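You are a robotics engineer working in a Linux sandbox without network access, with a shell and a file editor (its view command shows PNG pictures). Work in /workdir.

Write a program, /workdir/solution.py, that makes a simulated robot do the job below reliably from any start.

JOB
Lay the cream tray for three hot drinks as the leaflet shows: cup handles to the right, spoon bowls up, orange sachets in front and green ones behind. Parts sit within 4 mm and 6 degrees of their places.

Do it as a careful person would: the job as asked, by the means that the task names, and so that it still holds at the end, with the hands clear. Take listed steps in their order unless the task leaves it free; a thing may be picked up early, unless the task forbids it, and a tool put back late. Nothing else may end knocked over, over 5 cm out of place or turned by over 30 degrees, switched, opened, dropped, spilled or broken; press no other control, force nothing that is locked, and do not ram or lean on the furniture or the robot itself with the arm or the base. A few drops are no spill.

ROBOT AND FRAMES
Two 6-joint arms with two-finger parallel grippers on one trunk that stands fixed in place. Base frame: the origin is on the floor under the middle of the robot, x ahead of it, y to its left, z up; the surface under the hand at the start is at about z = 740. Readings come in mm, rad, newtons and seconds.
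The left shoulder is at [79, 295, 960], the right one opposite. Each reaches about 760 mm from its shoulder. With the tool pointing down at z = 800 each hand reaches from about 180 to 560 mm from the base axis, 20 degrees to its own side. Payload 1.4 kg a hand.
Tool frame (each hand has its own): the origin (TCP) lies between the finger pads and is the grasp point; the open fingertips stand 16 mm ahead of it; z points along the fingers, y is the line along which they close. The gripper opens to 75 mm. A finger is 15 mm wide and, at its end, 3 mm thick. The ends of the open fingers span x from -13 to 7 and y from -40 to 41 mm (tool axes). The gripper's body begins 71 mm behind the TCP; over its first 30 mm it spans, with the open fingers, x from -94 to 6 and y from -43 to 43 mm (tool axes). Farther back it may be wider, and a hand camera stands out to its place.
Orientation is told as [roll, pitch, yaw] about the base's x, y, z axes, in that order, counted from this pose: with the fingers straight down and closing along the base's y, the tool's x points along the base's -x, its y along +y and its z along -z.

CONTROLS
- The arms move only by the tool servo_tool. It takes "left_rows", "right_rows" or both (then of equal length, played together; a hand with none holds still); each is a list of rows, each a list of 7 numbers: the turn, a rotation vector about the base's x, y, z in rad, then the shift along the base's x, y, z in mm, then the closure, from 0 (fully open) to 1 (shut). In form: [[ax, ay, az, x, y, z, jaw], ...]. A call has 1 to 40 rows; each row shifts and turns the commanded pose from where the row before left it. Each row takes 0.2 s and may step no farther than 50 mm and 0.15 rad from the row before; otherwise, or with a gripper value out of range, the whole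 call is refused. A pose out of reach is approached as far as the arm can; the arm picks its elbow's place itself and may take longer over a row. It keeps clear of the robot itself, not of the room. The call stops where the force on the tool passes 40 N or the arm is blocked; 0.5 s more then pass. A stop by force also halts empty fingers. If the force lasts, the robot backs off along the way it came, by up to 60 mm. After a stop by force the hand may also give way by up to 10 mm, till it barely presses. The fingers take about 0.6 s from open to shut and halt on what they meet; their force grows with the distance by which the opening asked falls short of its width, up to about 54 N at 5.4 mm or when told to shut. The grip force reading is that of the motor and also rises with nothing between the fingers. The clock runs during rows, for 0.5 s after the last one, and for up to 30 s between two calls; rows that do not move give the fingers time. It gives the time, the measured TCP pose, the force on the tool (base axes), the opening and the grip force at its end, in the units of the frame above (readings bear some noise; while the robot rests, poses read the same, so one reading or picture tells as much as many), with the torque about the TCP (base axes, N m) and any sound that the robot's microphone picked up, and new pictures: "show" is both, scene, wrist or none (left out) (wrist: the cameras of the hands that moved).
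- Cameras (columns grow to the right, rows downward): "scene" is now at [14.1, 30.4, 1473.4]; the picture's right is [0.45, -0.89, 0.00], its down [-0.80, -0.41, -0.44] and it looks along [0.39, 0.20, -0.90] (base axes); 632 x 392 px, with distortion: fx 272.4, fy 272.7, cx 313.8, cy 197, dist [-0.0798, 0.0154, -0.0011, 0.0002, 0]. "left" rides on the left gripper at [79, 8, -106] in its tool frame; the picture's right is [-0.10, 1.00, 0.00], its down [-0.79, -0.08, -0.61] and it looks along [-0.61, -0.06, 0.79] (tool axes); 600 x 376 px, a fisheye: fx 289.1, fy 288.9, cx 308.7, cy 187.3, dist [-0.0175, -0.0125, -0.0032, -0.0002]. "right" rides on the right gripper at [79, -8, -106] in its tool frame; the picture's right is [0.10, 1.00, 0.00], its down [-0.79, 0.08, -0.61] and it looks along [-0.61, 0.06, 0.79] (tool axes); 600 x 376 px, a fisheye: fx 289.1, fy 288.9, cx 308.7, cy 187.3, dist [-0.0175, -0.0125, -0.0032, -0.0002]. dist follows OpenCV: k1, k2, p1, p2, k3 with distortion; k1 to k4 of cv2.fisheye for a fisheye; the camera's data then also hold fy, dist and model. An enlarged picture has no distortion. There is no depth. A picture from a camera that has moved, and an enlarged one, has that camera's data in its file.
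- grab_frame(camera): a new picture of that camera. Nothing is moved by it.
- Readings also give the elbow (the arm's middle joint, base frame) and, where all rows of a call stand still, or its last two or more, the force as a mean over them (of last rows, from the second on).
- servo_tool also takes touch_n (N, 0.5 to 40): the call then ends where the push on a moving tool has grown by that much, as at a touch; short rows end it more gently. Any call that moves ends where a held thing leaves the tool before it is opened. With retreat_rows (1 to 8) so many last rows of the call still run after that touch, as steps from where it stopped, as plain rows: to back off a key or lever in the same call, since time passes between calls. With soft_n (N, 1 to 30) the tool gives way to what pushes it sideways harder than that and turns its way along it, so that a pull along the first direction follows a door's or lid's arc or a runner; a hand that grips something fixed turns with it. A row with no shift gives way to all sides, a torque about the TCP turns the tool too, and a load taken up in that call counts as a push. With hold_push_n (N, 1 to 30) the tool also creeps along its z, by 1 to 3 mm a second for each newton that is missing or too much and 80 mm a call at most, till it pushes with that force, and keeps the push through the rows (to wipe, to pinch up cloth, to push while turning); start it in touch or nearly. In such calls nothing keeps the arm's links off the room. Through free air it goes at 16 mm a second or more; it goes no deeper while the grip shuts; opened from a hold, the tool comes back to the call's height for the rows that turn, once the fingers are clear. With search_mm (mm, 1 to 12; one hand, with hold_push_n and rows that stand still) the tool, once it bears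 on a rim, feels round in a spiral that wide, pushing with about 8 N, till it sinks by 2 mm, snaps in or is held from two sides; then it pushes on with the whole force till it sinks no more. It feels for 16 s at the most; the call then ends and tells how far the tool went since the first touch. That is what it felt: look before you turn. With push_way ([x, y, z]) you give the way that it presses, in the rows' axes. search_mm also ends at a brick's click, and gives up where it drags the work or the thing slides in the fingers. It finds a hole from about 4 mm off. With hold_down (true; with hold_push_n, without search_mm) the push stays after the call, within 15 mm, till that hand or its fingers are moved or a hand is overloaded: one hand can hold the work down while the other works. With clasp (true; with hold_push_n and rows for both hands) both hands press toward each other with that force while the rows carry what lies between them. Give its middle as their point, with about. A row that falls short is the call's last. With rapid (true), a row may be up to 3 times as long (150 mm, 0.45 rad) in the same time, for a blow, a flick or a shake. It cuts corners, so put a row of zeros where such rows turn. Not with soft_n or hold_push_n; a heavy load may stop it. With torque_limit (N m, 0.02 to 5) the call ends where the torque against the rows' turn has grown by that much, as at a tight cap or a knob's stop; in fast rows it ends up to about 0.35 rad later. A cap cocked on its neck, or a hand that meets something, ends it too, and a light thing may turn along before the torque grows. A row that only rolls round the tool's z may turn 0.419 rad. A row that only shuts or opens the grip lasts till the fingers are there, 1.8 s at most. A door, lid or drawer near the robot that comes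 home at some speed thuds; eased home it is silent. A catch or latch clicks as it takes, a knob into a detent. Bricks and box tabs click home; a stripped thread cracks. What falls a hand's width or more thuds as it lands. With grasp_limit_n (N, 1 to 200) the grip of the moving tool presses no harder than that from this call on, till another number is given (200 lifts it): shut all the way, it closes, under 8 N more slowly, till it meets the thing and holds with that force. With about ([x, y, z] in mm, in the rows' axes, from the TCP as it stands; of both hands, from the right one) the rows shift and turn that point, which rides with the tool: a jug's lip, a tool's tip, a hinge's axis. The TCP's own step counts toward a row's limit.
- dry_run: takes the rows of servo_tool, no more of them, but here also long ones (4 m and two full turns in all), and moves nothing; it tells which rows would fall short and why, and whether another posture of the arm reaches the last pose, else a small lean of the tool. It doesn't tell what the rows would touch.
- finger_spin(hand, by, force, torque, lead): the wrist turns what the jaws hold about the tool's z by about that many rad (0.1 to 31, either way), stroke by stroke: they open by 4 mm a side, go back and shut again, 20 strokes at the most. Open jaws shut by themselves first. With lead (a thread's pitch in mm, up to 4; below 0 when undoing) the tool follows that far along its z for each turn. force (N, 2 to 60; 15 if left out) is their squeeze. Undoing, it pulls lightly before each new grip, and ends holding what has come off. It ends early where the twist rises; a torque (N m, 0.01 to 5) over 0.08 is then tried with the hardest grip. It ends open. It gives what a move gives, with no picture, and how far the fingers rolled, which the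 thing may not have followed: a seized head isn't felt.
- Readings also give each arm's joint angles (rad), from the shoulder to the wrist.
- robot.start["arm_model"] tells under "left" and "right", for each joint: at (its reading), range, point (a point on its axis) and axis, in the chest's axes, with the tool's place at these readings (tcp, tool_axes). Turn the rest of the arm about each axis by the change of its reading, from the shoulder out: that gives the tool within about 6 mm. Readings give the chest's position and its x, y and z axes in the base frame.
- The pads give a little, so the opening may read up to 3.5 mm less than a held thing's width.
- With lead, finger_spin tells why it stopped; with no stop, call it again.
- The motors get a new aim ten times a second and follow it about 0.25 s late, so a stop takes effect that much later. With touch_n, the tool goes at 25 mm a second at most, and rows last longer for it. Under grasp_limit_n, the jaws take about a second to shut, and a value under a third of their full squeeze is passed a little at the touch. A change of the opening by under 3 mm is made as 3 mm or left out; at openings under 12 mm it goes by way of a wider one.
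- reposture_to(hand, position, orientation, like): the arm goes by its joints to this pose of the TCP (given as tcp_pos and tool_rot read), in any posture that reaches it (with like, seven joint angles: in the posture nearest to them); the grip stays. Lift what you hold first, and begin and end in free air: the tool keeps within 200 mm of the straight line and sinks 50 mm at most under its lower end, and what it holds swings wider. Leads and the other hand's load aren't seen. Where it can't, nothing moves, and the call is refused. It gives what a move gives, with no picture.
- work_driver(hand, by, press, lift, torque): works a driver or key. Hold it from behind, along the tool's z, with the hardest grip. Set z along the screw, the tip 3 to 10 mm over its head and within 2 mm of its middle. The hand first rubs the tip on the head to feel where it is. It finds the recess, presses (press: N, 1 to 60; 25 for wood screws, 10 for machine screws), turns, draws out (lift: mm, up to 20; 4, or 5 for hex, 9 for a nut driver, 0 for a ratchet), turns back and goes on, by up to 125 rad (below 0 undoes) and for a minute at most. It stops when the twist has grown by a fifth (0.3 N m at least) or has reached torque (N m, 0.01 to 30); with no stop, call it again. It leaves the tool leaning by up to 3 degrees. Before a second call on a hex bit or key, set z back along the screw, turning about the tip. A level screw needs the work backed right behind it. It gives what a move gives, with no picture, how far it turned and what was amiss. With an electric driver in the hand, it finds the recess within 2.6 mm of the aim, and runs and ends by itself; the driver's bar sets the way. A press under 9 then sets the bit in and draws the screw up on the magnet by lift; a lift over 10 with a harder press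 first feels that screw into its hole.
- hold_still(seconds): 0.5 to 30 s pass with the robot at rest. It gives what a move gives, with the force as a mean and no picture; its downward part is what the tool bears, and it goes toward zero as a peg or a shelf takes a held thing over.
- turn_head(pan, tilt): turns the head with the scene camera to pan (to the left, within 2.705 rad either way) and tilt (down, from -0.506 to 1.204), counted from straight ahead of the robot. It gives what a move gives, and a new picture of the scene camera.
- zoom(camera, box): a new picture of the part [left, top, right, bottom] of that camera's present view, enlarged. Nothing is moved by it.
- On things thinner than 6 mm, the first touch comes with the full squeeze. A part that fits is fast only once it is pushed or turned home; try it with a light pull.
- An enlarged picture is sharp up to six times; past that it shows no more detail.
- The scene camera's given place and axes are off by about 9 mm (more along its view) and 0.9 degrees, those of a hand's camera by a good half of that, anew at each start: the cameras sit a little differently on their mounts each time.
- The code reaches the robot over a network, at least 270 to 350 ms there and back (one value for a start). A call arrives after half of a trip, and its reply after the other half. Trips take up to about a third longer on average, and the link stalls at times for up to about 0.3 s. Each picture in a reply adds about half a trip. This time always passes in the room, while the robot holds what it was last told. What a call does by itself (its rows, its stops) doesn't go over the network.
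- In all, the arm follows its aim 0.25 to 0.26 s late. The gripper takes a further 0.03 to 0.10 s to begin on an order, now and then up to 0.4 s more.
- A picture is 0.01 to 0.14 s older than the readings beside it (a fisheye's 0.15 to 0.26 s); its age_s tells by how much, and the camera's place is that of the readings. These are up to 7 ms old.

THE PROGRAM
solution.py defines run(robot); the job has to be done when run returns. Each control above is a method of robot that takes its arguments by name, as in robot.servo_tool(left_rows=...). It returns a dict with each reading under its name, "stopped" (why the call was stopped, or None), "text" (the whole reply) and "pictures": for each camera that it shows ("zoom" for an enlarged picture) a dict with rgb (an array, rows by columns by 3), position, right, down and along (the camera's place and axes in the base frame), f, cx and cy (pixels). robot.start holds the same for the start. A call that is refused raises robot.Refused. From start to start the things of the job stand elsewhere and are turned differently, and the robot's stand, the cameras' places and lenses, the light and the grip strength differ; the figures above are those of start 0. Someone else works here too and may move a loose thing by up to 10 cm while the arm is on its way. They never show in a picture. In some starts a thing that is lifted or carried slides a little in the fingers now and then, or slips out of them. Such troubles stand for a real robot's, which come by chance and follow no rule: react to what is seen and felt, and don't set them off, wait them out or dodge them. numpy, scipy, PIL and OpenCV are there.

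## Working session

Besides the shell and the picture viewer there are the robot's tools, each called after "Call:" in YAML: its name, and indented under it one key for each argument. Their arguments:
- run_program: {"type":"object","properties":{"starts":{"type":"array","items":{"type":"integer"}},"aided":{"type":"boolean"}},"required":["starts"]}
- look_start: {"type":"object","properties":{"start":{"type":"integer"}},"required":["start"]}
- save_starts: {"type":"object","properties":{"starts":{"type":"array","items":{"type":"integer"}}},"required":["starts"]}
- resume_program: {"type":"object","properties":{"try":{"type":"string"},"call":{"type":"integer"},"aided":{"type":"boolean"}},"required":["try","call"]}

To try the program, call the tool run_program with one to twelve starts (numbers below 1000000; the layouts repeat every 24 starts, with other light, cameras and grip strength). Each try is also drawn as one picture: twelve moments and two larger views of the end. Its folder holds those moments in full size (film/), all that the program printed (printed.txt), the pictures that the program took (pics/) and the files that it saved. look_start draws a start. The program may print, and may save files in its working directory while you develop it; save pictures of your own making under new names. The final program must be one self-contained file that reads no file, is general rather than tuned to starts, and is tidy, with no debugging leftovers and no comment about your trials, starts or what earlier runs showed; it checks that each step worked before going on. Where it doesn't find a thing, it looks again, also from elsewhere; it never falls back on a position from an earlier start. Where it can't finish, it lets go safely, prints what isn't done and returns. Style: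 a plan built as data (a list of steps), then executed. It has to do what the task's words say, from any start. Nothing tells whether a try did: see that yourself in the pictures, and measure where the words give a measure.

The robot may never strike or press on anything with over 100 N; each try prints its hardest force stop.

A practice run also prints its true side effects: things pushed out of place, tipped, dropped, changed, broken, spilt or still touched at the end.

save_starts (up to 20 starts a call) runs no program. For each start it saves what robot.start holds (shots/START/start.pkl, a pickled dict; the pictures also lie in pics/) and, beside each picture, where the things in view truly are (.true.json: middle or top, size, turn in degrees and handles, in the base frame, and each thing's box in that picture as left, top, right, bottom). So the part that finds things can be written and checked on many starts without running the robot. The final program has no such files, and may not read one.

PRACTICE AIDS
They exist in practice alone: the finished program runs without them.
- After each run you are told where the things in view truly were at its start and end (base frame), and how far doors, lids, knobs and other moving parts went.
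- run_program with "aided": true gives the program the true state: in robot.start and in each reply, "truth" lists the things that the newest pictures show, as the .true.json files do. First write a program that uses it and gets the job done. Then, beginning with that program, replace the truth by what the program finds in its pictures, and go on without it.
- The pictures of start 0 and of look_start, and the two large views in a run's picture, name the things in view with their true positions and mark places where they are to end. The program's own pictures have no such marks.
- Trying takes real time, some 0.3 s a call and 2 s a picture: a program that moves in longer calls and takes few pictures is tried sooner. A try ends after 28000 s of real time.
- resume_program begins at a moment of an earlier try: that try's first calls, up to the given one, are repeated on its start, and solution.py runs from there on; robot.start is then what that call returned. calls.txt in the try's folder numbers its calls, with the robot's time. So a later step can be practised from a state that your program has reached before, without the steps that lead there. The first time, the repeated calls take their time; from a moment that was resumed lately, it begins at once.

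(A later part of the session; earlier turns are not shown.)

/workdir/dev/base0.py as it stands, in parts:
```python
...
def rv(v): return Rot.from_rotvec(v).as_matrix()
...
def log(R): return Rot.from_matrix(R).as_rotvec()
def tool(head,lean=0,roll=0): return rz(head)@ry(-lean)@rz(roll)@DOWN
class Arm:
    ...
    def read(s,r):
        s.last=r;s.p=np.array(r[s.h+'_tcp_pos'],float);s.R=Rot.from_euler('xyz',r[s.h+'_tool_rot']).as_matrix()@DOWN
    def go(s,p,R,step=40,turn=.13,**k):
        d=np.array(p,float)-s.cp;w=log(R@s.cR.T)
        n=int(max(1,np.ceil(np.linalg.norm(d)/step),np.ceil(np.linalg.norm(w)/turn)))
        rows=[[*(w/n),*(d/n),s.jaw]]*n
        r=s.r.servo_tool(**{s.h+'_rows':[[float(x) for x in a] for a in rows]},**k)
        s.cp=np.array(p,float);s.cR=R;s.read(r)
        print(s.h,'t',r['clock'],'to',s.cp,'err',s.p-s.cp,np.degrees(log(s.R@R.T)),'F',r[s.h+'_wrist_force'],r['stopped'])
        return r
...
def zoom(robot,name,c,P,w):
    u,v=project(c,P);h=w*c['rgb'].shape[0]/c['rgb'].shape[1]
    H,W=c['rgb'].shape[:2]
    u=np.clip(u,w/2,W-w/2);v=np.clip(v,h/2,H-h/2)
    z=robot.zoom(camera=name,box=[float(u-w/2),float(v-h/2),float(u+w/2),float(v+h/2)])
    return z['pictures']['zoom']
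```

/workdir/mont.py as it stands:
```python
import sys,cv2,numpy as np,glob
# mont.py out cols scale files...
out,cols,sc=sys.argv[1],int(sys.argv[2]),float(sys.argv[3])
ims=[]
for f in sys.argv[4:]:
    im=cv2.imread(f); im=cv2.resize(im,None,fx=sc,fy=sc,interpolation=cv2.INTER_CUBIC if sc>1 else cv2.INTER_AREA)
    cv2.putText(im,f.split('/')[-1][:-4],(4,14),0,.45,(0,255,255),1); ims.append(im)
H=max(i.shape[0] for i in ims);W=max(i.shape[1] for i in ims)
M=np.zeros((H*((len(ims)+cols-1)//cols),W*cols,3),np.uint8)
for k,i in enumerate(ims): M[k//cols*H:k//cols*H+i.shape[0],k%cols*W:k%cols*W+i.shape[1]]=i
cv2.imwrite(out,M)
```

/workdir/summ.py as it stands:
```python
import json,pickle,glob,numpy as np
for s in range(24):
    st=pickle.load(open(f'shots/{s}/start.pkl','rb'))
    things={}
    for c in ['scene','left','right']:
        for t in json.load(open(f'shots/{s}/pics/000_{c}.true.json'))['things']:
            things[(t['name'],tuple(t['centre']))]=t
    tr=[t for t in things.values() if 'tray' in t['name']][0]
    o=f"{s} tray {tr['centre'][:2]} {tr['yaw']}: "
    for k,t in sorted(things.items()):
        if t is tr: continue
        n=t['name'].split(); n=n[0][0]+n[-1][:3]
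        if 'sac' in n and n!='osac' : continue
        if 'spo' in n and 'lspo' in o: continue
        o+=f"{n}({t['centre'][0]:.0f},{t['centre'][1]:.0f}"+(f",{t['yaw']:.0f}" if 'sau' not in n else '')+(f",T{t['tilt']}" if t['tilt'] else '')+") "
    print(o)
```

View /workdir/m.png

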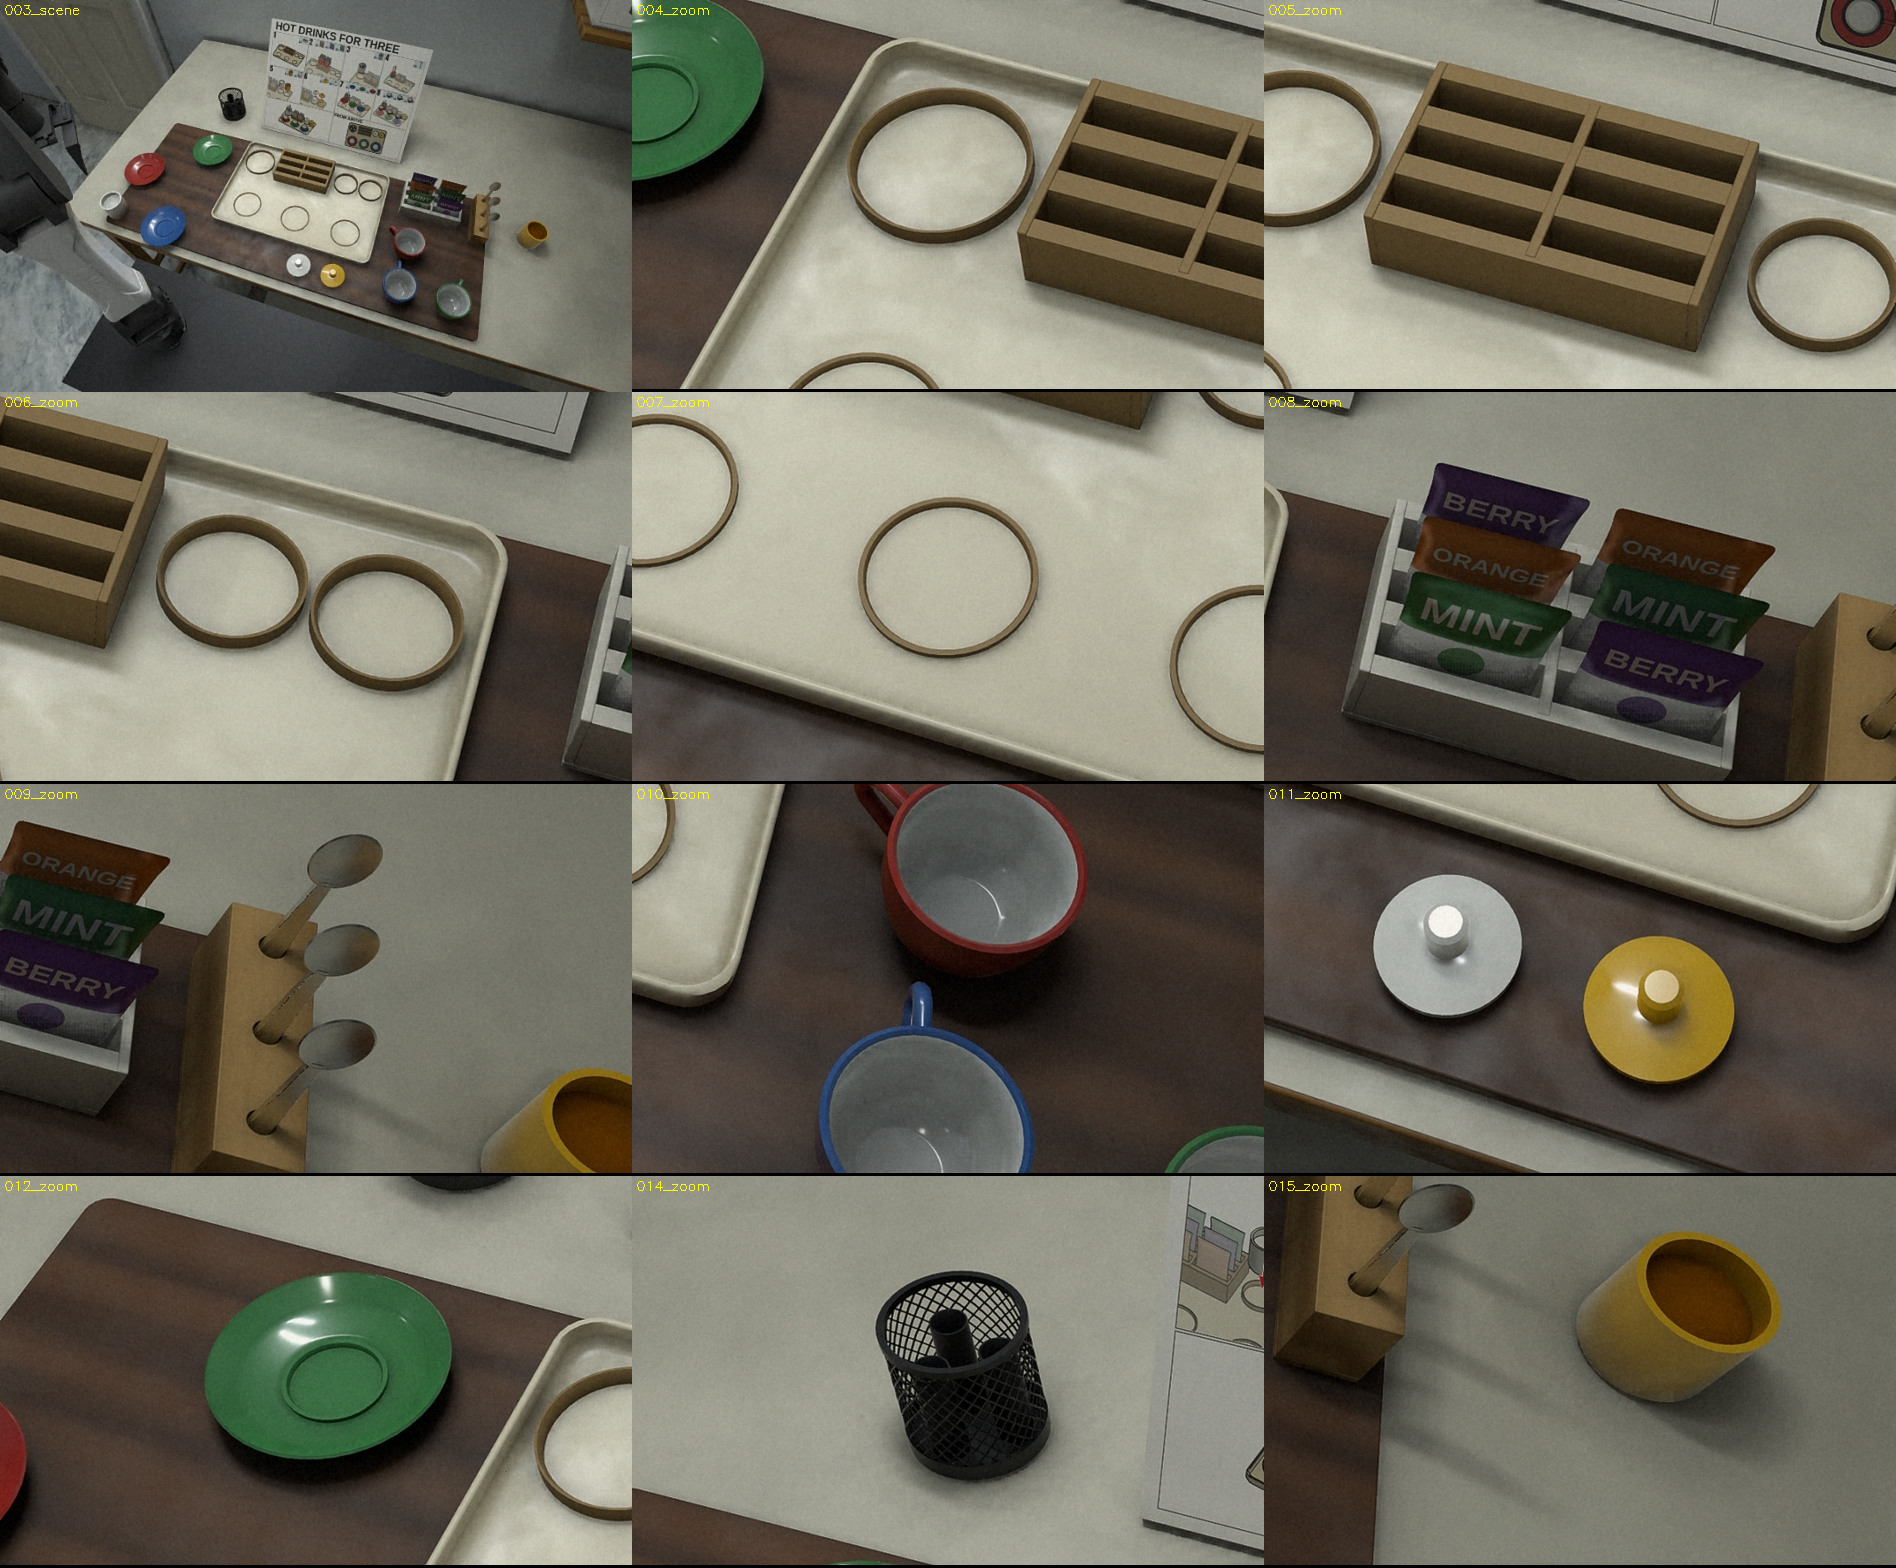

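View /workdir/m1.png

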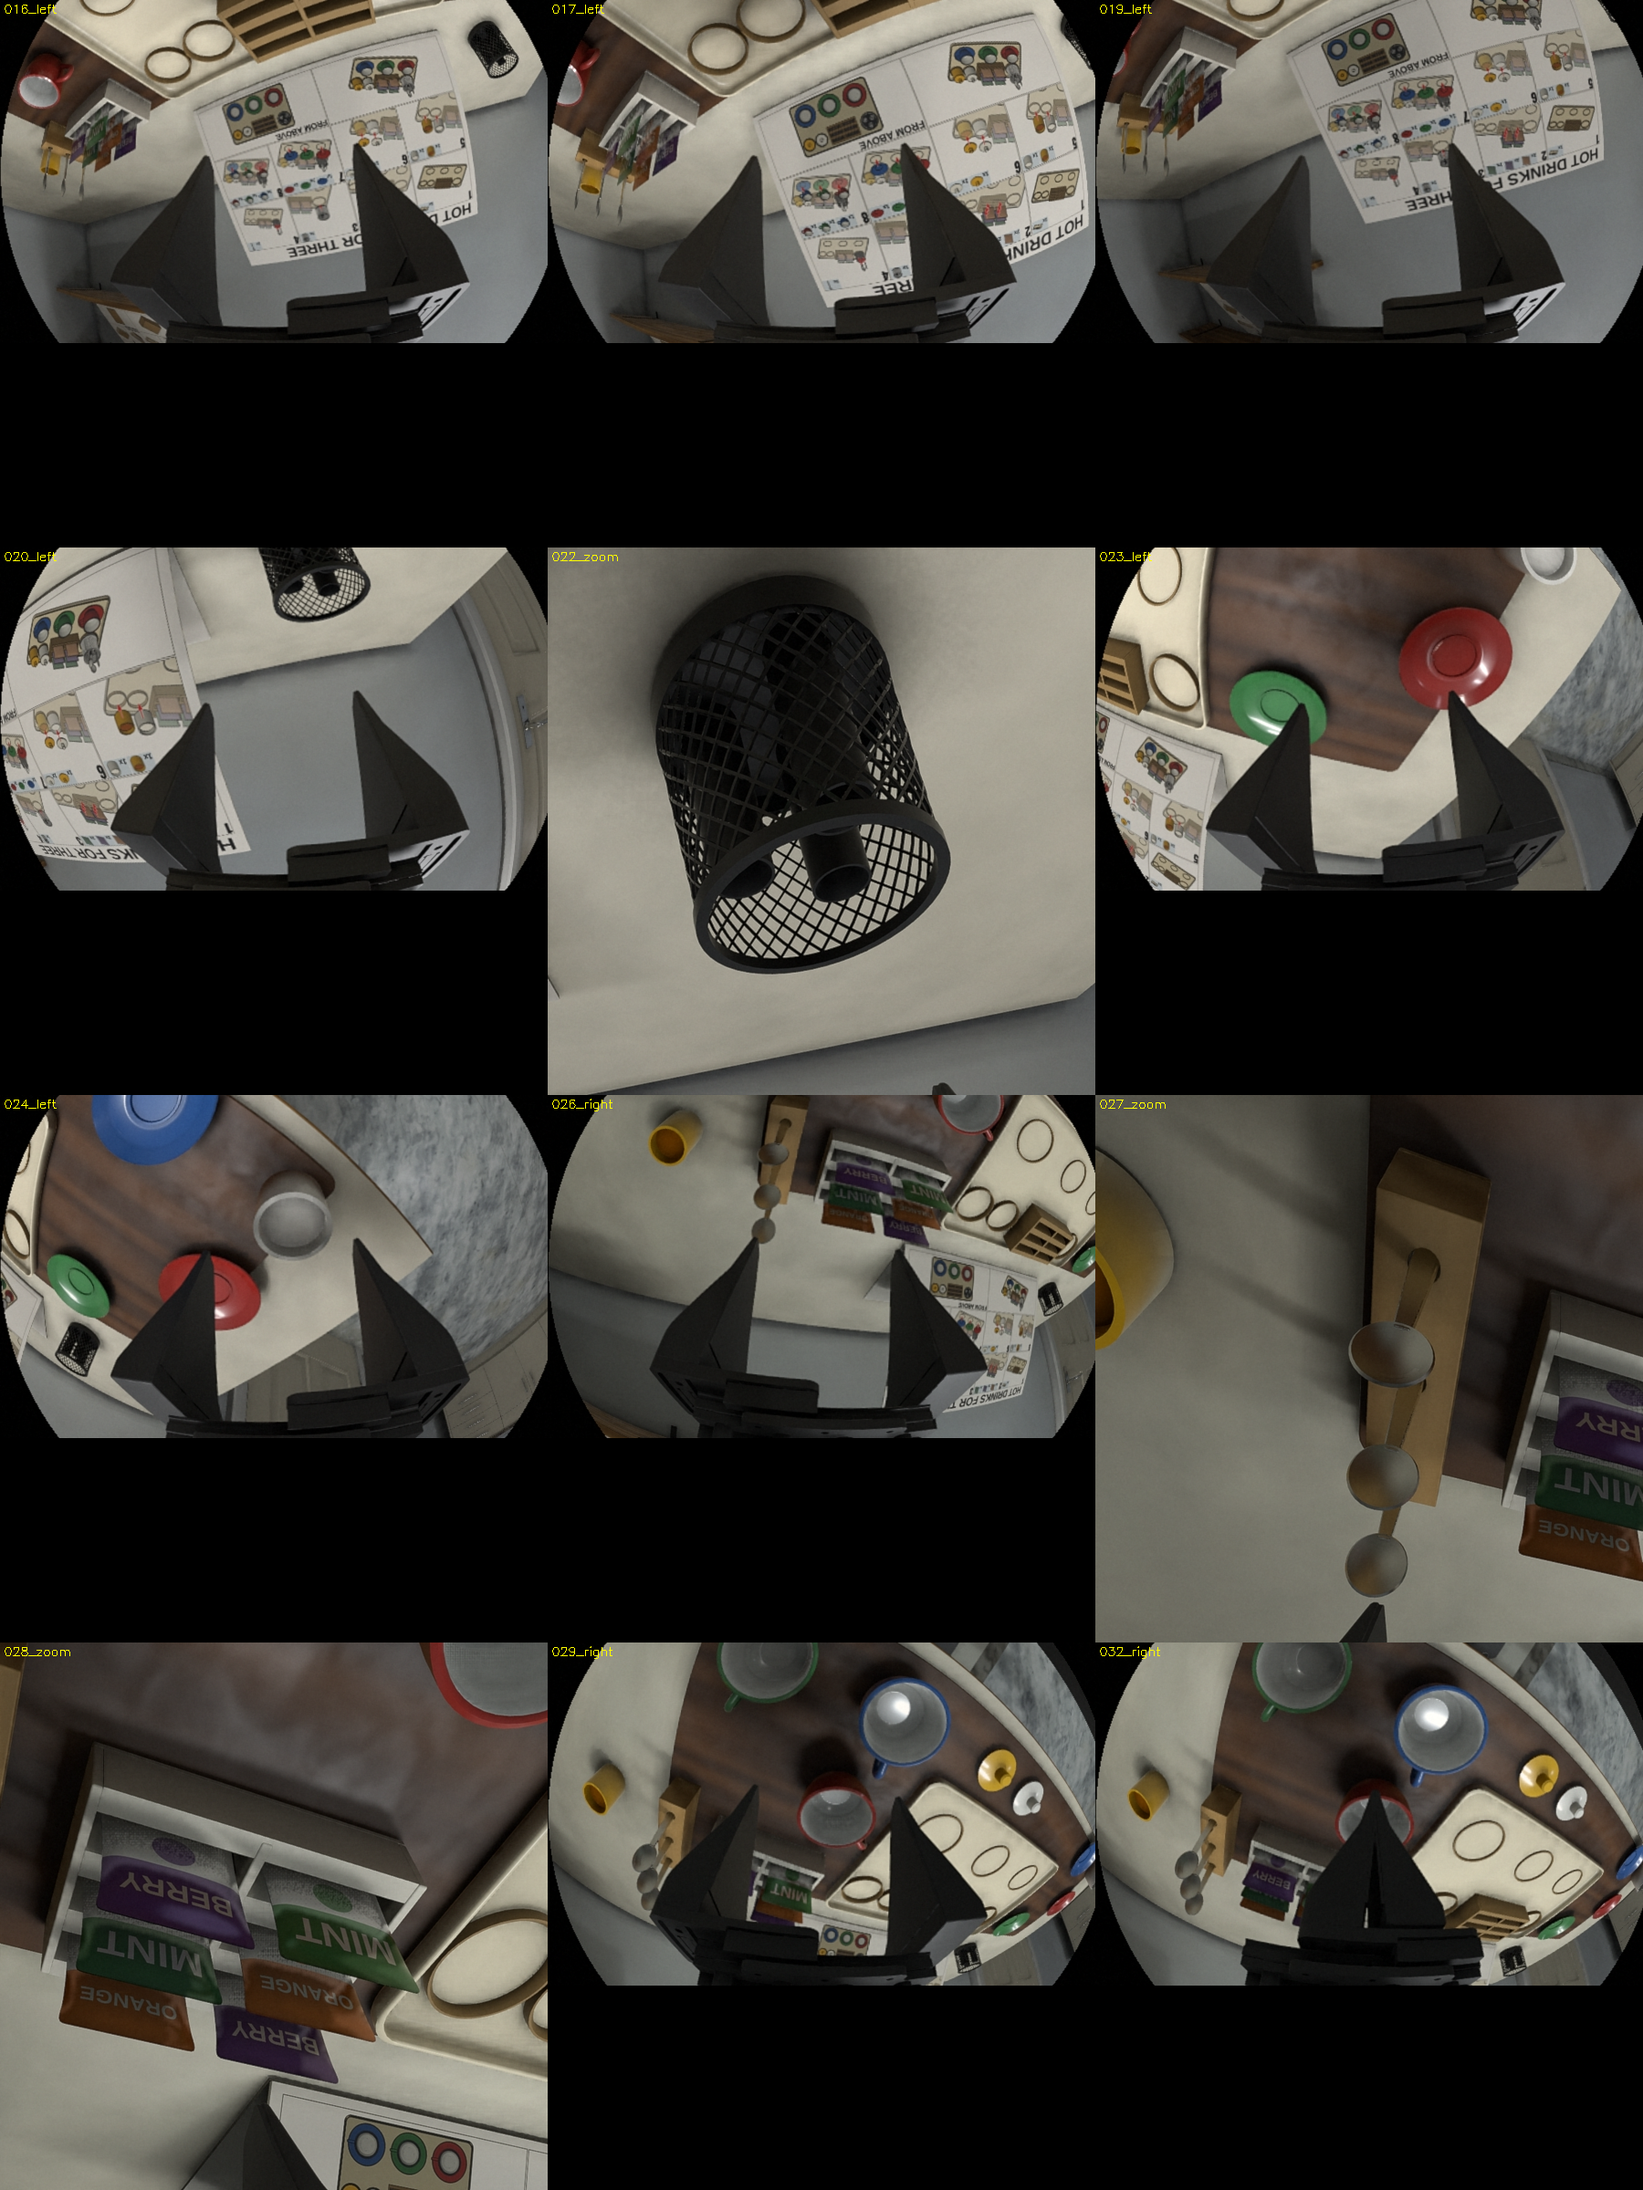

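```bash
cd /workdir; cat >> dev/base0.py <<'E'
LIM=np.array([[-2.58,3.01],[-1.53589,2.05949],[0.03491,3.05433],[-1.53589,1.53589],[0.03491,3.10669],[-2.05949,2.05949]])
def chain(h):
    s=1 if h=='left' else -1
    P=np.array([[60,300*s,919],[80,300*s,960],[80,300*s,1224],[20,300*s,1469],[20,300*s,1543],[20,300*s,1543]],float)
    A=np.array([[0,0,-s],[0,1,0],[0,1,0],[0,1,0],[-s,0,0],[0,1,0]],float)
    return P,A,np.array([64,133.7*s,1543.]),np.array([[1,0,0],[0,0,-s],[0,s,0.]])
def fk(h,q):
    P,A,t,T=chain(h);R=np.eye(3);p=np.zeros(3)
    for c,a,x in zip(P,A,q):
        r=rv(a*x);p=p+R@(c-r@c);R=R@r
    return R@t+p,R@T
def ik(h,p,R):
    s=1 if h=='left' else -1
    W=p-166.3*R[:,2]-44*R[:,0]-[60,300*s,960]
    az=np.arctan2(W[1],W[0]);u=np.array([np.cos(az),np.sin(az),0]);n=np.array([-u[1],u[0],0])
    z=R[:,2];zu,zn,zz=z@u,z@n,z[2]
    ph=np.arctan2(zu,zz)%(2*np.pi)
    q4=np.arctan2(np.hypot(zu,zz),-s*zn)
    r,d=W@u-20-74*np.sin(ph),W[2]-74*np.cos(ph)
    l1,l2=264.,np.hypot(60,245);D=np.hypot(r,d)
    c=(D*D-l1*l1-l2*l2)/(2*l1*l2)
    e=np.arccos(np.clip(c,-1,1))
    q1=np.arctan2(r,d)-np.arctan2(l2*np.sin(e),l1+l2*np.cos(e));q2=e+np.arctan2(60,245)
    q=np.array([-s*az,q1,q2,ph-q1-q2,q4,0.])
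    R0=fk(h,q)[1];M=R0.T@R
    q[5]=-s*np.arctan2(M[1,0],M[0,0])
    return q,l1+l2-D
E
cat > dev/t.py <<'E'
exec(open('dev/base0.py').read())
for s in (0,1,2):
    st=pickle.load(open(f'shots/{s}/start.pkl','rb'))
    for h in('left','right'):
        q=np.delete(st[h+'_joint angles'],2);p,R=fk(h,q);print(p,st[h+'_tcp_pos'],q,ik(h,p,R))
rng=np.random.default_rng(0)
for i in range(4):
    q=np.array([.3,.6,1.2,.3,1.5,0])+rng.normal(size=6)*.3
    for h in('left','right'):print(abs(ik(h,*fk(h,q))[0]-q).max())
print(ik('left',np.array([200,560,1050.]),tool(60)))
E
python3 dev/t.py
cat dev/base0.py > solution.py; cat >> solution.py <<'E'
def run(robot):
    L=Arm(robot,'left');R=Arm(robot,'right')
    r=L.go([400,250,960],tool(-10,0))
    r=L.go([560,110,900],tool(-15,15),show='wrist');c=r['pictures']['left']
    r=L.go([560,150,900],tool(0,20),show='wrist');c=r['pictures']['left']
    for P,w in (([665,100,790],130),([665,132,800],50),([660,270,790],130),([655,305,810],60)):
        zoom(robot,'left',c,P,w)
    r=L.go([560,130,1060],tool(0,40),show='wrist');c=r['pictures']['left']
    for P,w in (([700,50,960],90),([700,140,960],90)):
        zoom(robot,'left',c,P,w)
    r=L.go([400,300,1000],tool(0,10));print(r['text'])
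    r=L.go([250,350,1090],tool(0,0));print(r['text'])
    r=robot.servo_tool(left_rows=[[0,0,0,0,0,0,0]]*2);print(r['text'])
    r=robot.dry_run(left_rows=[[0,0,0,600,0,-200,0]]);print(r)
E
```

```text
[324.87 228.   969.38] [324.7, 227.7, 969.4] [0.23 0.17 1.69 1.28 1.58 0.23] (array([0.23, 0.17, 1.69, 1.28, 1.58, 0.23]), np.float64(129.04337255665524))
[ 279.12 -436.18  969.47] [279.0, -436.2, 969.6] [-0.47  0.1   1.76  1.29  1.58 -0.46] (array([-0.47,  0.1 ,  1.76,  1.29,  1.58, -0.46]), np.float64(142.46600978195016))
[271.53 451.06 968.72] [271.3, 451.0, 968.7] [-0.53  0.09  1.77  1.27  1.58 -0.52] (array([-0.53,  0.09,  1.77,  1.27,  1.58, -0.52]), np.float64(144.07137213703868))
[ 363.15 -208.39  969.56] [363.1, -208.4, 969.7] [0.26 0.33 1.48 1.33 1.56 0.25] (array([0.25, 0.33, 1.48, 1.33, 1.56, 0.25]), np.float64(96.0021913515244))
[ 284.82  178.24 1000.52] [284.7, 178.5, 1000.9] [0.43 0.08 1.66 1.4  1.58 0.42] (array([0.43, 0.08, 1.66, 1.4 , 1.58, 0.42]), np.float64(123.80011393098499))
[ 269.15 -444.15  966.9 ] [269.3, -444.7, 966.9] [-0.51  0.08  1.8   1.27  1.58 -0.5 ] (array([-0.51,  0.08,  1.8 ,  1.27,  1.58, -0.5 ]), np.float64(148.3890229651866))
8.881784197001252e-16
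8.881784197001252e-16
1.1102230246251565e-15
1.1102230246251565e-15
3.552713678800501e-15
3.552713678800501e-15
2.4424906541753444e-15
2.4424906541753444e-15
(array([-1.07,  0.31,  1.19,  1.65,  1.57, -0.03]), np.float64(56.85171276187822))
```

Call:
run_program:
  starts: [1]

```text
start 1: the program ran to its end; ended at 18 s after 14 calls; force stops 0; side effects: none; picture: runs/005_start1/film.png
truly, at the start (base frame, mm): cream guest tray middle [466.0, 186.0, 768.0], turned -90.0 degrees; red saucer middle [413.0, 623.0, 759.0], turned 99.0 degrees; red cup middle [412.0, -79.0, 775.0], turned 60.0 degrees; green saucer middle [531.0, 476.0, 759.0], turned -90.0 degrees; green cup middle [313.0, -202.0, 775.0], turned -15.0 degrees; blue saucer middle [277.0, 480.0, 759.0], turned -3.0 degrees; blue cup middle [313.0, -84.0, 775.0], turned 10.0 degrees; small mesh holder middle [703.0, 494.0, 776.0], turned 71.0 degrees; little spoon middle [490.0, -246.0, 814.0], turned -90.0 degrees; little spoon middle [532.0, -246.0, 814.0], turned -90.0 degrees; little spoon middle [574.0, -246.0, 814.0], turned -90.0 degrees; green sachet middle [544.0, -161.0, 794.0], turned -90.0 degrees; green sachet middle [517.0, -91.0, 794.0], turned -90.0 degrees; purple sachet middle [571.0, -91.0, 794.0], turned -90.0 degrees; purple sachet middle [517.0, -161.0, 794.0], turned -90.0 degrees; orange sachet middle [571.0, -161.0, 794.0], turned -90.0 degrees
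truly, at the end (base frame, mm): cream guest tray middle [466.0, 186.0, 768.0], turned -90.0 degrees; red saucer middle [413.0, 623.0, 759.0], turned 99.0 degrees; red cup middle [412.0, -79.0, 775.0], turned 60.0 degrees; green saucer middle [531.0, 476.0, 759.0], turned -90.0 degrees; green cup middle [313.0, -202.0, 775.0], turned -15.0 degrees; blue saucer middle [277.0, 480.0, 759.0], turned -3.0 degrees; blue cup middle [313.0, -84.0, 775.0], turned 10.0 degrees; small mesh holder middle [703.0, 494.0, 776.0], turned 71.0 degrees; little spoon middle [490.0, -246.0, 814.0], turned -90.0 degrees; little spoon middle [532.0, -246.0, 814.0], turned -90.0 degrees; little spoon middle [574.0, -246.0, 814.0], turned -90.0 degrees; green sachet middle [544.0, -161.0, 794.0], turned -90.0 degrees; green sachet middle [517.0, -91.0, 794.0], turned -90.0 degrees; purple sachet middle [571.0, -91.0, 794.0], turned -90.0 degrees; purple sachet middle [517.0, -161.0, 794.0], turned -90.0 degrees; orange sachet middle [571.0, -161.0, 794.0], turned -90.0 degrees
 -273.1, 1210.0]
left joints allow a turn about the tool's z of: [2.094, -2.094]
chest position: [0.1, 0.0, 959.9]
chest axes: [[1.0, 0.0, 0.0], [0.0, 1.0, 0.0], [0.0, 0.0, 1.0]]
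head pan, tilt: [0.201, 1.096]
left t 16.1 to [ 250.  350. 1090.] err [ 63.3 -11.2 -42.9] [ 0.33 -4.58  1.21] F [1.1, -0.4, 1.5] None
clock: 16.1
left_tcp_pos: [313.3, 338.8, 1047.1]
left_tool_rot: [0.005, -0.08, 0.021]
left_wrist_force: [1.1, -0.4, 1.5]
left_torque: [0.03, 0.0, 0.04]
left_grip_width: 75.0
left_finger_force: 0.0
left_joint angles: [-0.134, 0.065, 0.0, 1.478, 1.518, 1.567, -0.113]
left_elbow: [97.1, 305.1, 1222.9]
left hand out of reach, approached as far as the arm can: row 3 (row 3: joint 4 at its end (1 is at the shoulder); short by 22.0 mm and 0.017 rad)
right_tcp_pos: [363.0, -208.2, 969.7]
right_tool_rot: [0.009, -0.004, 0.009]
right_wrist_force: [-0.2, 0.5, 0.1]
right_torque: [-0.01, -0.01, -0.01]
right_grip_width: 75.0
right_finger_force: 0.0
right_joint angles: [0.257, 0.33, 0.0, 1.48, 1.326, 1.562, 0.246]
right_elbow: [162.0, -273.1, 1210.0]
left joints allow a turn about the tool's z of: [1.92, -2.269]
chest position: [0.1, 0.0, 959.9]
chest axes: [[1.0, 0.0, 0.0], [0.0, 1.0, 0.0], [0.0, 0.0, 1.0]]
head pan, tilt: [0.201, 1.096]
clock: 17.4
left_tcp_pos: [312.0, 338.7, 1047.1]
left_tool_rot: [0.005, -0.077, 0.018]
left_wrist_force: [1.1, -0.5, 1.3]
left_mean force: [1.28, -0.22, 0.47]
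left_torque: [0.05, -0.03, -0.01]
left_grip_width: 75.0
left_finger_force: 0.1
left_joint angles: [-0.134, 0.065, 0.0, 1.478, 1.522, 1.567, -0.117]
left_elbow: [97.1, 305.1, 1222.9]
right_tcp_pos: [363.0, -208.2, 969.7]
right_tool_rot: [0.009, -0.004, 0.009]
right_wrist_force: [0.3, 0.6, -0.8]
right_mean force: [-0.07, 0.01, -0.11]
right_torque: [0.0, 0.03, 0.04]
right_grip_width: 75.0
right_finger_force: 0.0
right_joint angles: [0.257, 0.33, 0.0, 1.48, 1.326, 1.562, 0.246]
right_elbow: [162.0, -273.1, 1210.0]
left joints allow a turn about the tool's z of: [1.92, -2.269]
chest position: [0.1, 0.0, 959.9]
chest axes: [[1.0, 0.0, 0.0], [0.0, 1.0, 0.0], [0.0, 0.0, 1.0]]
head pan, tilt: [0.201, 1.096]
{'stopped': None, 'text': 'left hand would fall short: row 1 (row 1: joint 4 at its end (1 is at the shoulder); short by 487.0 mm and 0.0 rad; no clear posture reaches the last pose from here)', 'left hand would fall short': 'row 1 (row 1: joint 4 at its end (1 is at the shoulder); short by 487.0 mm and 0.0 rad; no clear posture reaches the last pose from here)', 'pictures': {}}
```

```bash
cd /workdir; cd runs/005*/pics; python3 ../../../mont.py /workdir/m.png 3 1 *zoom.png; cat *zoom.json | head -c 600
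```

```text
{"position": [432.2, 172.1, 980.0], "right": [0.098, 0.995, 0.02], "down": [0.5502, -0.071, 0.832], "along": [0.8293, -0.0706, -0.5544], "f": 1248.4, "cx": 529.4, "cy": 387.3, "age_s": 0.214}{"position": [432.8, 171.8, 981.0], "right": [0.0983, 0.995, 0.0193], "down": [0.5464, -0.0702, 0.8346], "along": [0.8317, -0.0714, -0.5505], "f": 2238.3, "cx": 454.6, "cy": 408.8, "age_s": 0.213}{"position": [432.8, 171.8, 981.0], "right": [0.0983, 0.995, 0.0193], "down": [0.5463, -0.0702, 0.8347], "along": [0.8318, -0.0714, -0.5504], "f": 1065.9, "cx": -165.1, "cy": 451.7, "age_s": 0.19}{"position": [432
```

View /workdir/m.png

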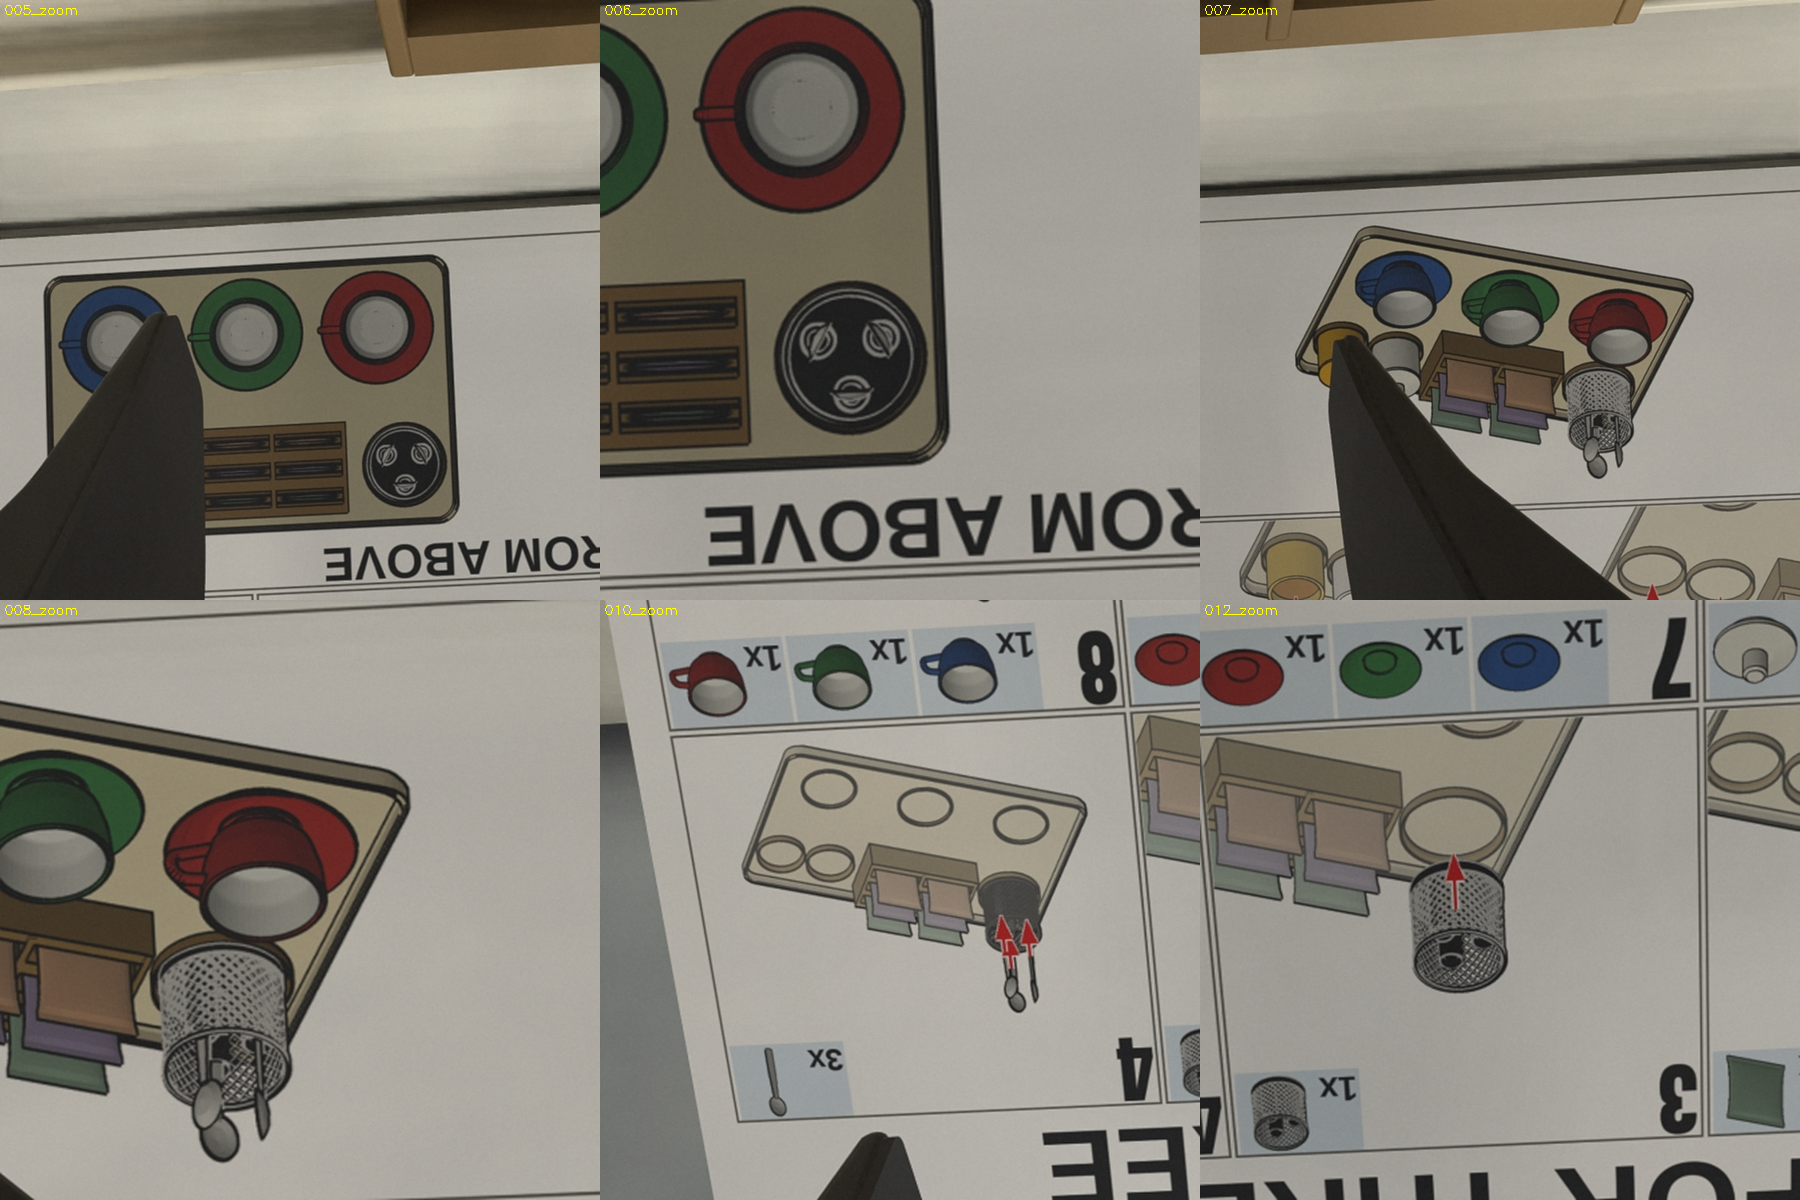

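```bash
cd /workdir
cat >> dev/base0.py <<'E'
def ok(h,p,R,m=.03):
    q,s=ik(h,np.array(p,float),R)
    return s>3 and (q>LIM[:,0]+m).all() and (q<LIM[:,1]-m).all()
LOG=[]
def gj(a,p,R,**k):
    q0=ik(a.h,a.cp,a.cR)[0];q1=ik(a.h,np.array(p,float),R)[0]
    assert ok(a.h,p,R),(p,q1)
    for n in range(1,41):
        ps=[fk(a.h,q0+(q1-q0)*i/n) for i in range(n+1)]
        rows=[[*log(b[1]@c[1].T),*(b[0]-c[0]),a.jaw] for c,b in zip(ps,ps[1:])]
        if max(np.linalg.norm(r[:3]) for r in rows)<.13 and max(np.linalg.norm(r[3:6]) for r in rows)<35:break
    rows+=[[0,0,0,0,0,0,a.jaw]]*k.pop('rest',2)
    r=a.r.servo_tool(**{a.h+'_rows':[[float(x) for x in b] for b in rows]},**k)
    a.cp=np.array(p,float);a.cR=R;a.read(r)
    LOG.append(dict(h=a.h,q0=q0,q1=q1,r=r))
    if 'reach' in r['text'] or r['stopped']:print(r['text']);a.cp,a.cR=a.p,a.R
    return r
def zl(robot,name,c,P,w):
    z=zoom(robot,name,c,P,w);LOG.append(dict(zoom=z,cam=name));return z
def frame(z,y):
    z=np.array(z,float);z/=np.linalg.norm(z);y=np.array(y,float);y-=z*(y@z);y/=np.linalg.norm(y);return np.c_[np.cross(y,z),y,z]
E
cat > dev/t.py <<'E'
exec(open('dev/base0.py').read())
for p in ([400,100,1050],):
  d=np.array([30,20,1485])-p;d=d/np.linalg.norm(d)
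  for az in (-90,-70,-50,-30,0):
    z=np.array([np.cos(np.radians(az)),np.sin(np.radians(az)),0]);z-=d*(z@d)
    for s in (1,-1):
        R=frame(z,s*d);print('side',az,s,ok('left',p,R),ik('left',np.array(p),R))
        R=frame(z,s*np.cross(z,d));print('front',az,s,ok('left',p,R),ik('left',np.array(p),R))
E
python3 dev/t.py | grep True
```

```text
front -90 1 True (array([ 0.08,  0.24,  2.17, -0.29,  0.2 ,  1.89]), np.float64(222.04322252598826))
side -90 -1 True (array([ 0.1 ,  0.15,  2.02, -0.08,  0.22,  0.36]), np.float64(190.80296003007226))
front -90 -1 True (array([ 0.14, -0.09,  2.27, -0.17,  0.25, -1.14]), np.float64(242.64384546160022))
side -70 -1 True (array([ 0.09,  0.16,  2.37, -1.14,  0.39,  1.02]), np.float64(265.53192379801396))
front -70 -1 True (array([ 0.18, -0.07,  2.58, -1.09,  0.47, -0.58]), np.float64(314.0191868030448))
```

```bash
cd /workdir; cat dev/base0.py > solution.py; cat >> solution.py <<'E'
def run(robot):
    L=Arm(robot,'left');R=Arm(robot,'right')
    gj(R,[250,-450,1000],tool(-30))
    c=robot.turn_head(pan=0.2,tilt=0.9)['pictures']['scene']
    p=np.array([400,100,1050.]);d=c['position']-p;d/=np.linalg.norm(d)
    z=np.array([0,-1,0.]);z-=d*(z@d)
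    gj(L,[400,200,1000],tool(-70,40))
    for Rm in (frame(z,-d),frame(z,-np.cross(z,d)),frame(z,np.cross(z,d))):
        for jaw in (0,.85):
            L.jaw=jaw;r=gj(L,p,Rm,rest=5,show='wrist')
            zl(robot,'scene',c,p-90*Rm[:,2],210)
            zl(robot,'scene',c,p-40*Rm[:,2]-20*Rm[:,0],100)
    L.jaw=0
    gj(L,p,frame(z,-d));gj(L,[400,200,1000],tool(-70,40))
    for jaw in (0,.1,.2,.3,.4,.5,.6,.7,.8,.9,1):
        L.jaw=jaw;r=gj(L,[380,200,950],tool(0,0),rest=4,show='wrist');print(jaw,r['left_grip_width'])
    pickle.dump(LOG,open('log.pkl','wb'))
E
```

```text
(no output)
```

Call:
run_program:
  starts: [1]

```text
start 1: the program ran to its end; ended at 75 s after 34 calls; force stops 0; side effects: none; picture: runs/006_start1/film.png
truly, at the start (base frame, mm): cream guest tray middle [466.0, 186.0, 768.0], turned -90.0 degrees; red saucer middle [413.0, 623.0, 759.0], turned 99.0 degrees; red cup middle [412.0, -79.0, 775.0], turned 60.0 degrees; green saucer middle [531.0, 476.0, 759.0], turned -90.0 degrees; green cup middle [313.0, -202.0, 775.0], turned -15.0 degrees; blue saucer middle [277.0, 480.0, 759.0], turned -3.0 degrees; blue cup middle [313.0, -84.0, 775.0], turned 10.0 degrees; small mesh holder middle [703.0, 494.0, 776.0], turned 71.0 degrees; little spoon middle [490.0, -246.0, 814.0], turned -90.0 degrees; little spoon middle [532.0, -246.0, 814.0], turned -90.0 degrees; little spoon middle [574.0, -246.0, 814.0], turned -90.0 degrees; green sachet middle [544.0, -161.0, 794.0], turned -90.0 degrees; green sachet middle [517.0, -91.0, 794.0], turned -90.0 degrees; purple sachet middle [571.0, -91.0, 794.0], turned -90.0 degrees; purple sachet middle [517.0, -161.0, 794.0], turned -90.0 degrees; orange sachet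 middle [571.0, -161.0, 794.0], turned -90.0 degrees
truly, at the end (base frame, mm): cream guest tray middle [466.0, 186.0, 768.0], turned -90.0 degrees; red saucer middle [413.0, 623.0, 759.0], turned 99.0 degrees; red cup middle [412.0, -79.0, 775.0], turned 60.0 degrees; green saucer middle [531.0, 476.0, 759.0], turned -90.0 degrees; green cup middle [313.0, -202.0, 775.0], turned -15.0 degrees; blue saucer middle [277.0, 480.0, 759.0], turned -3.0 degrees; blue cup middle [313.0, -84.0, 775.0], turned 10.0 degrees; small mesh holder middle [703.0, 494.0, 776.0], turned 71.0 degrees; little spoon middle [490.0, -246.0, 814.0], turned -90.0 degrees; little spoon middle [532.0, -246.0, 814.0], turned -90.0 degrees; little spoon middle [574.0, -246.0, 814.0], turned -90.0 degrees; green sachet middle [544.0, -161.0, 794.0], turned -90.0 degrees; green sachet middle [517.0, -91.0, 794.0], turned -90.0 degrees; purple sachet middle [571.0, -91.0, 794.0], turned -90.0 degrees; purple sachet middle [517.0, -161.0, 794.0], turned -90.0 degrees; orange sachet middle [571.0, -161.0, 794.0], turned -90.0 degrees
0 75.0
0.1 68.0
0.2 60.0
0.3 53.0
0.4 45.1
0.5 38.1
0.6 29.9
0.7 23.0
0.8 15.0
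0.9 8.0
1 0.0
```

```bash
cd /workdir; ls runs/006*; cd runs/006*/pics; python3 ../../../mont.py /workdir/m.png 3 1 $(ls *zoom.png | sed -n '1p;2p;4p;5p;6p;8p;9p;10p;12p')
```

```text
calls.txt
film
film.png
log.pkl
pics
printed.txt
solution.py
```

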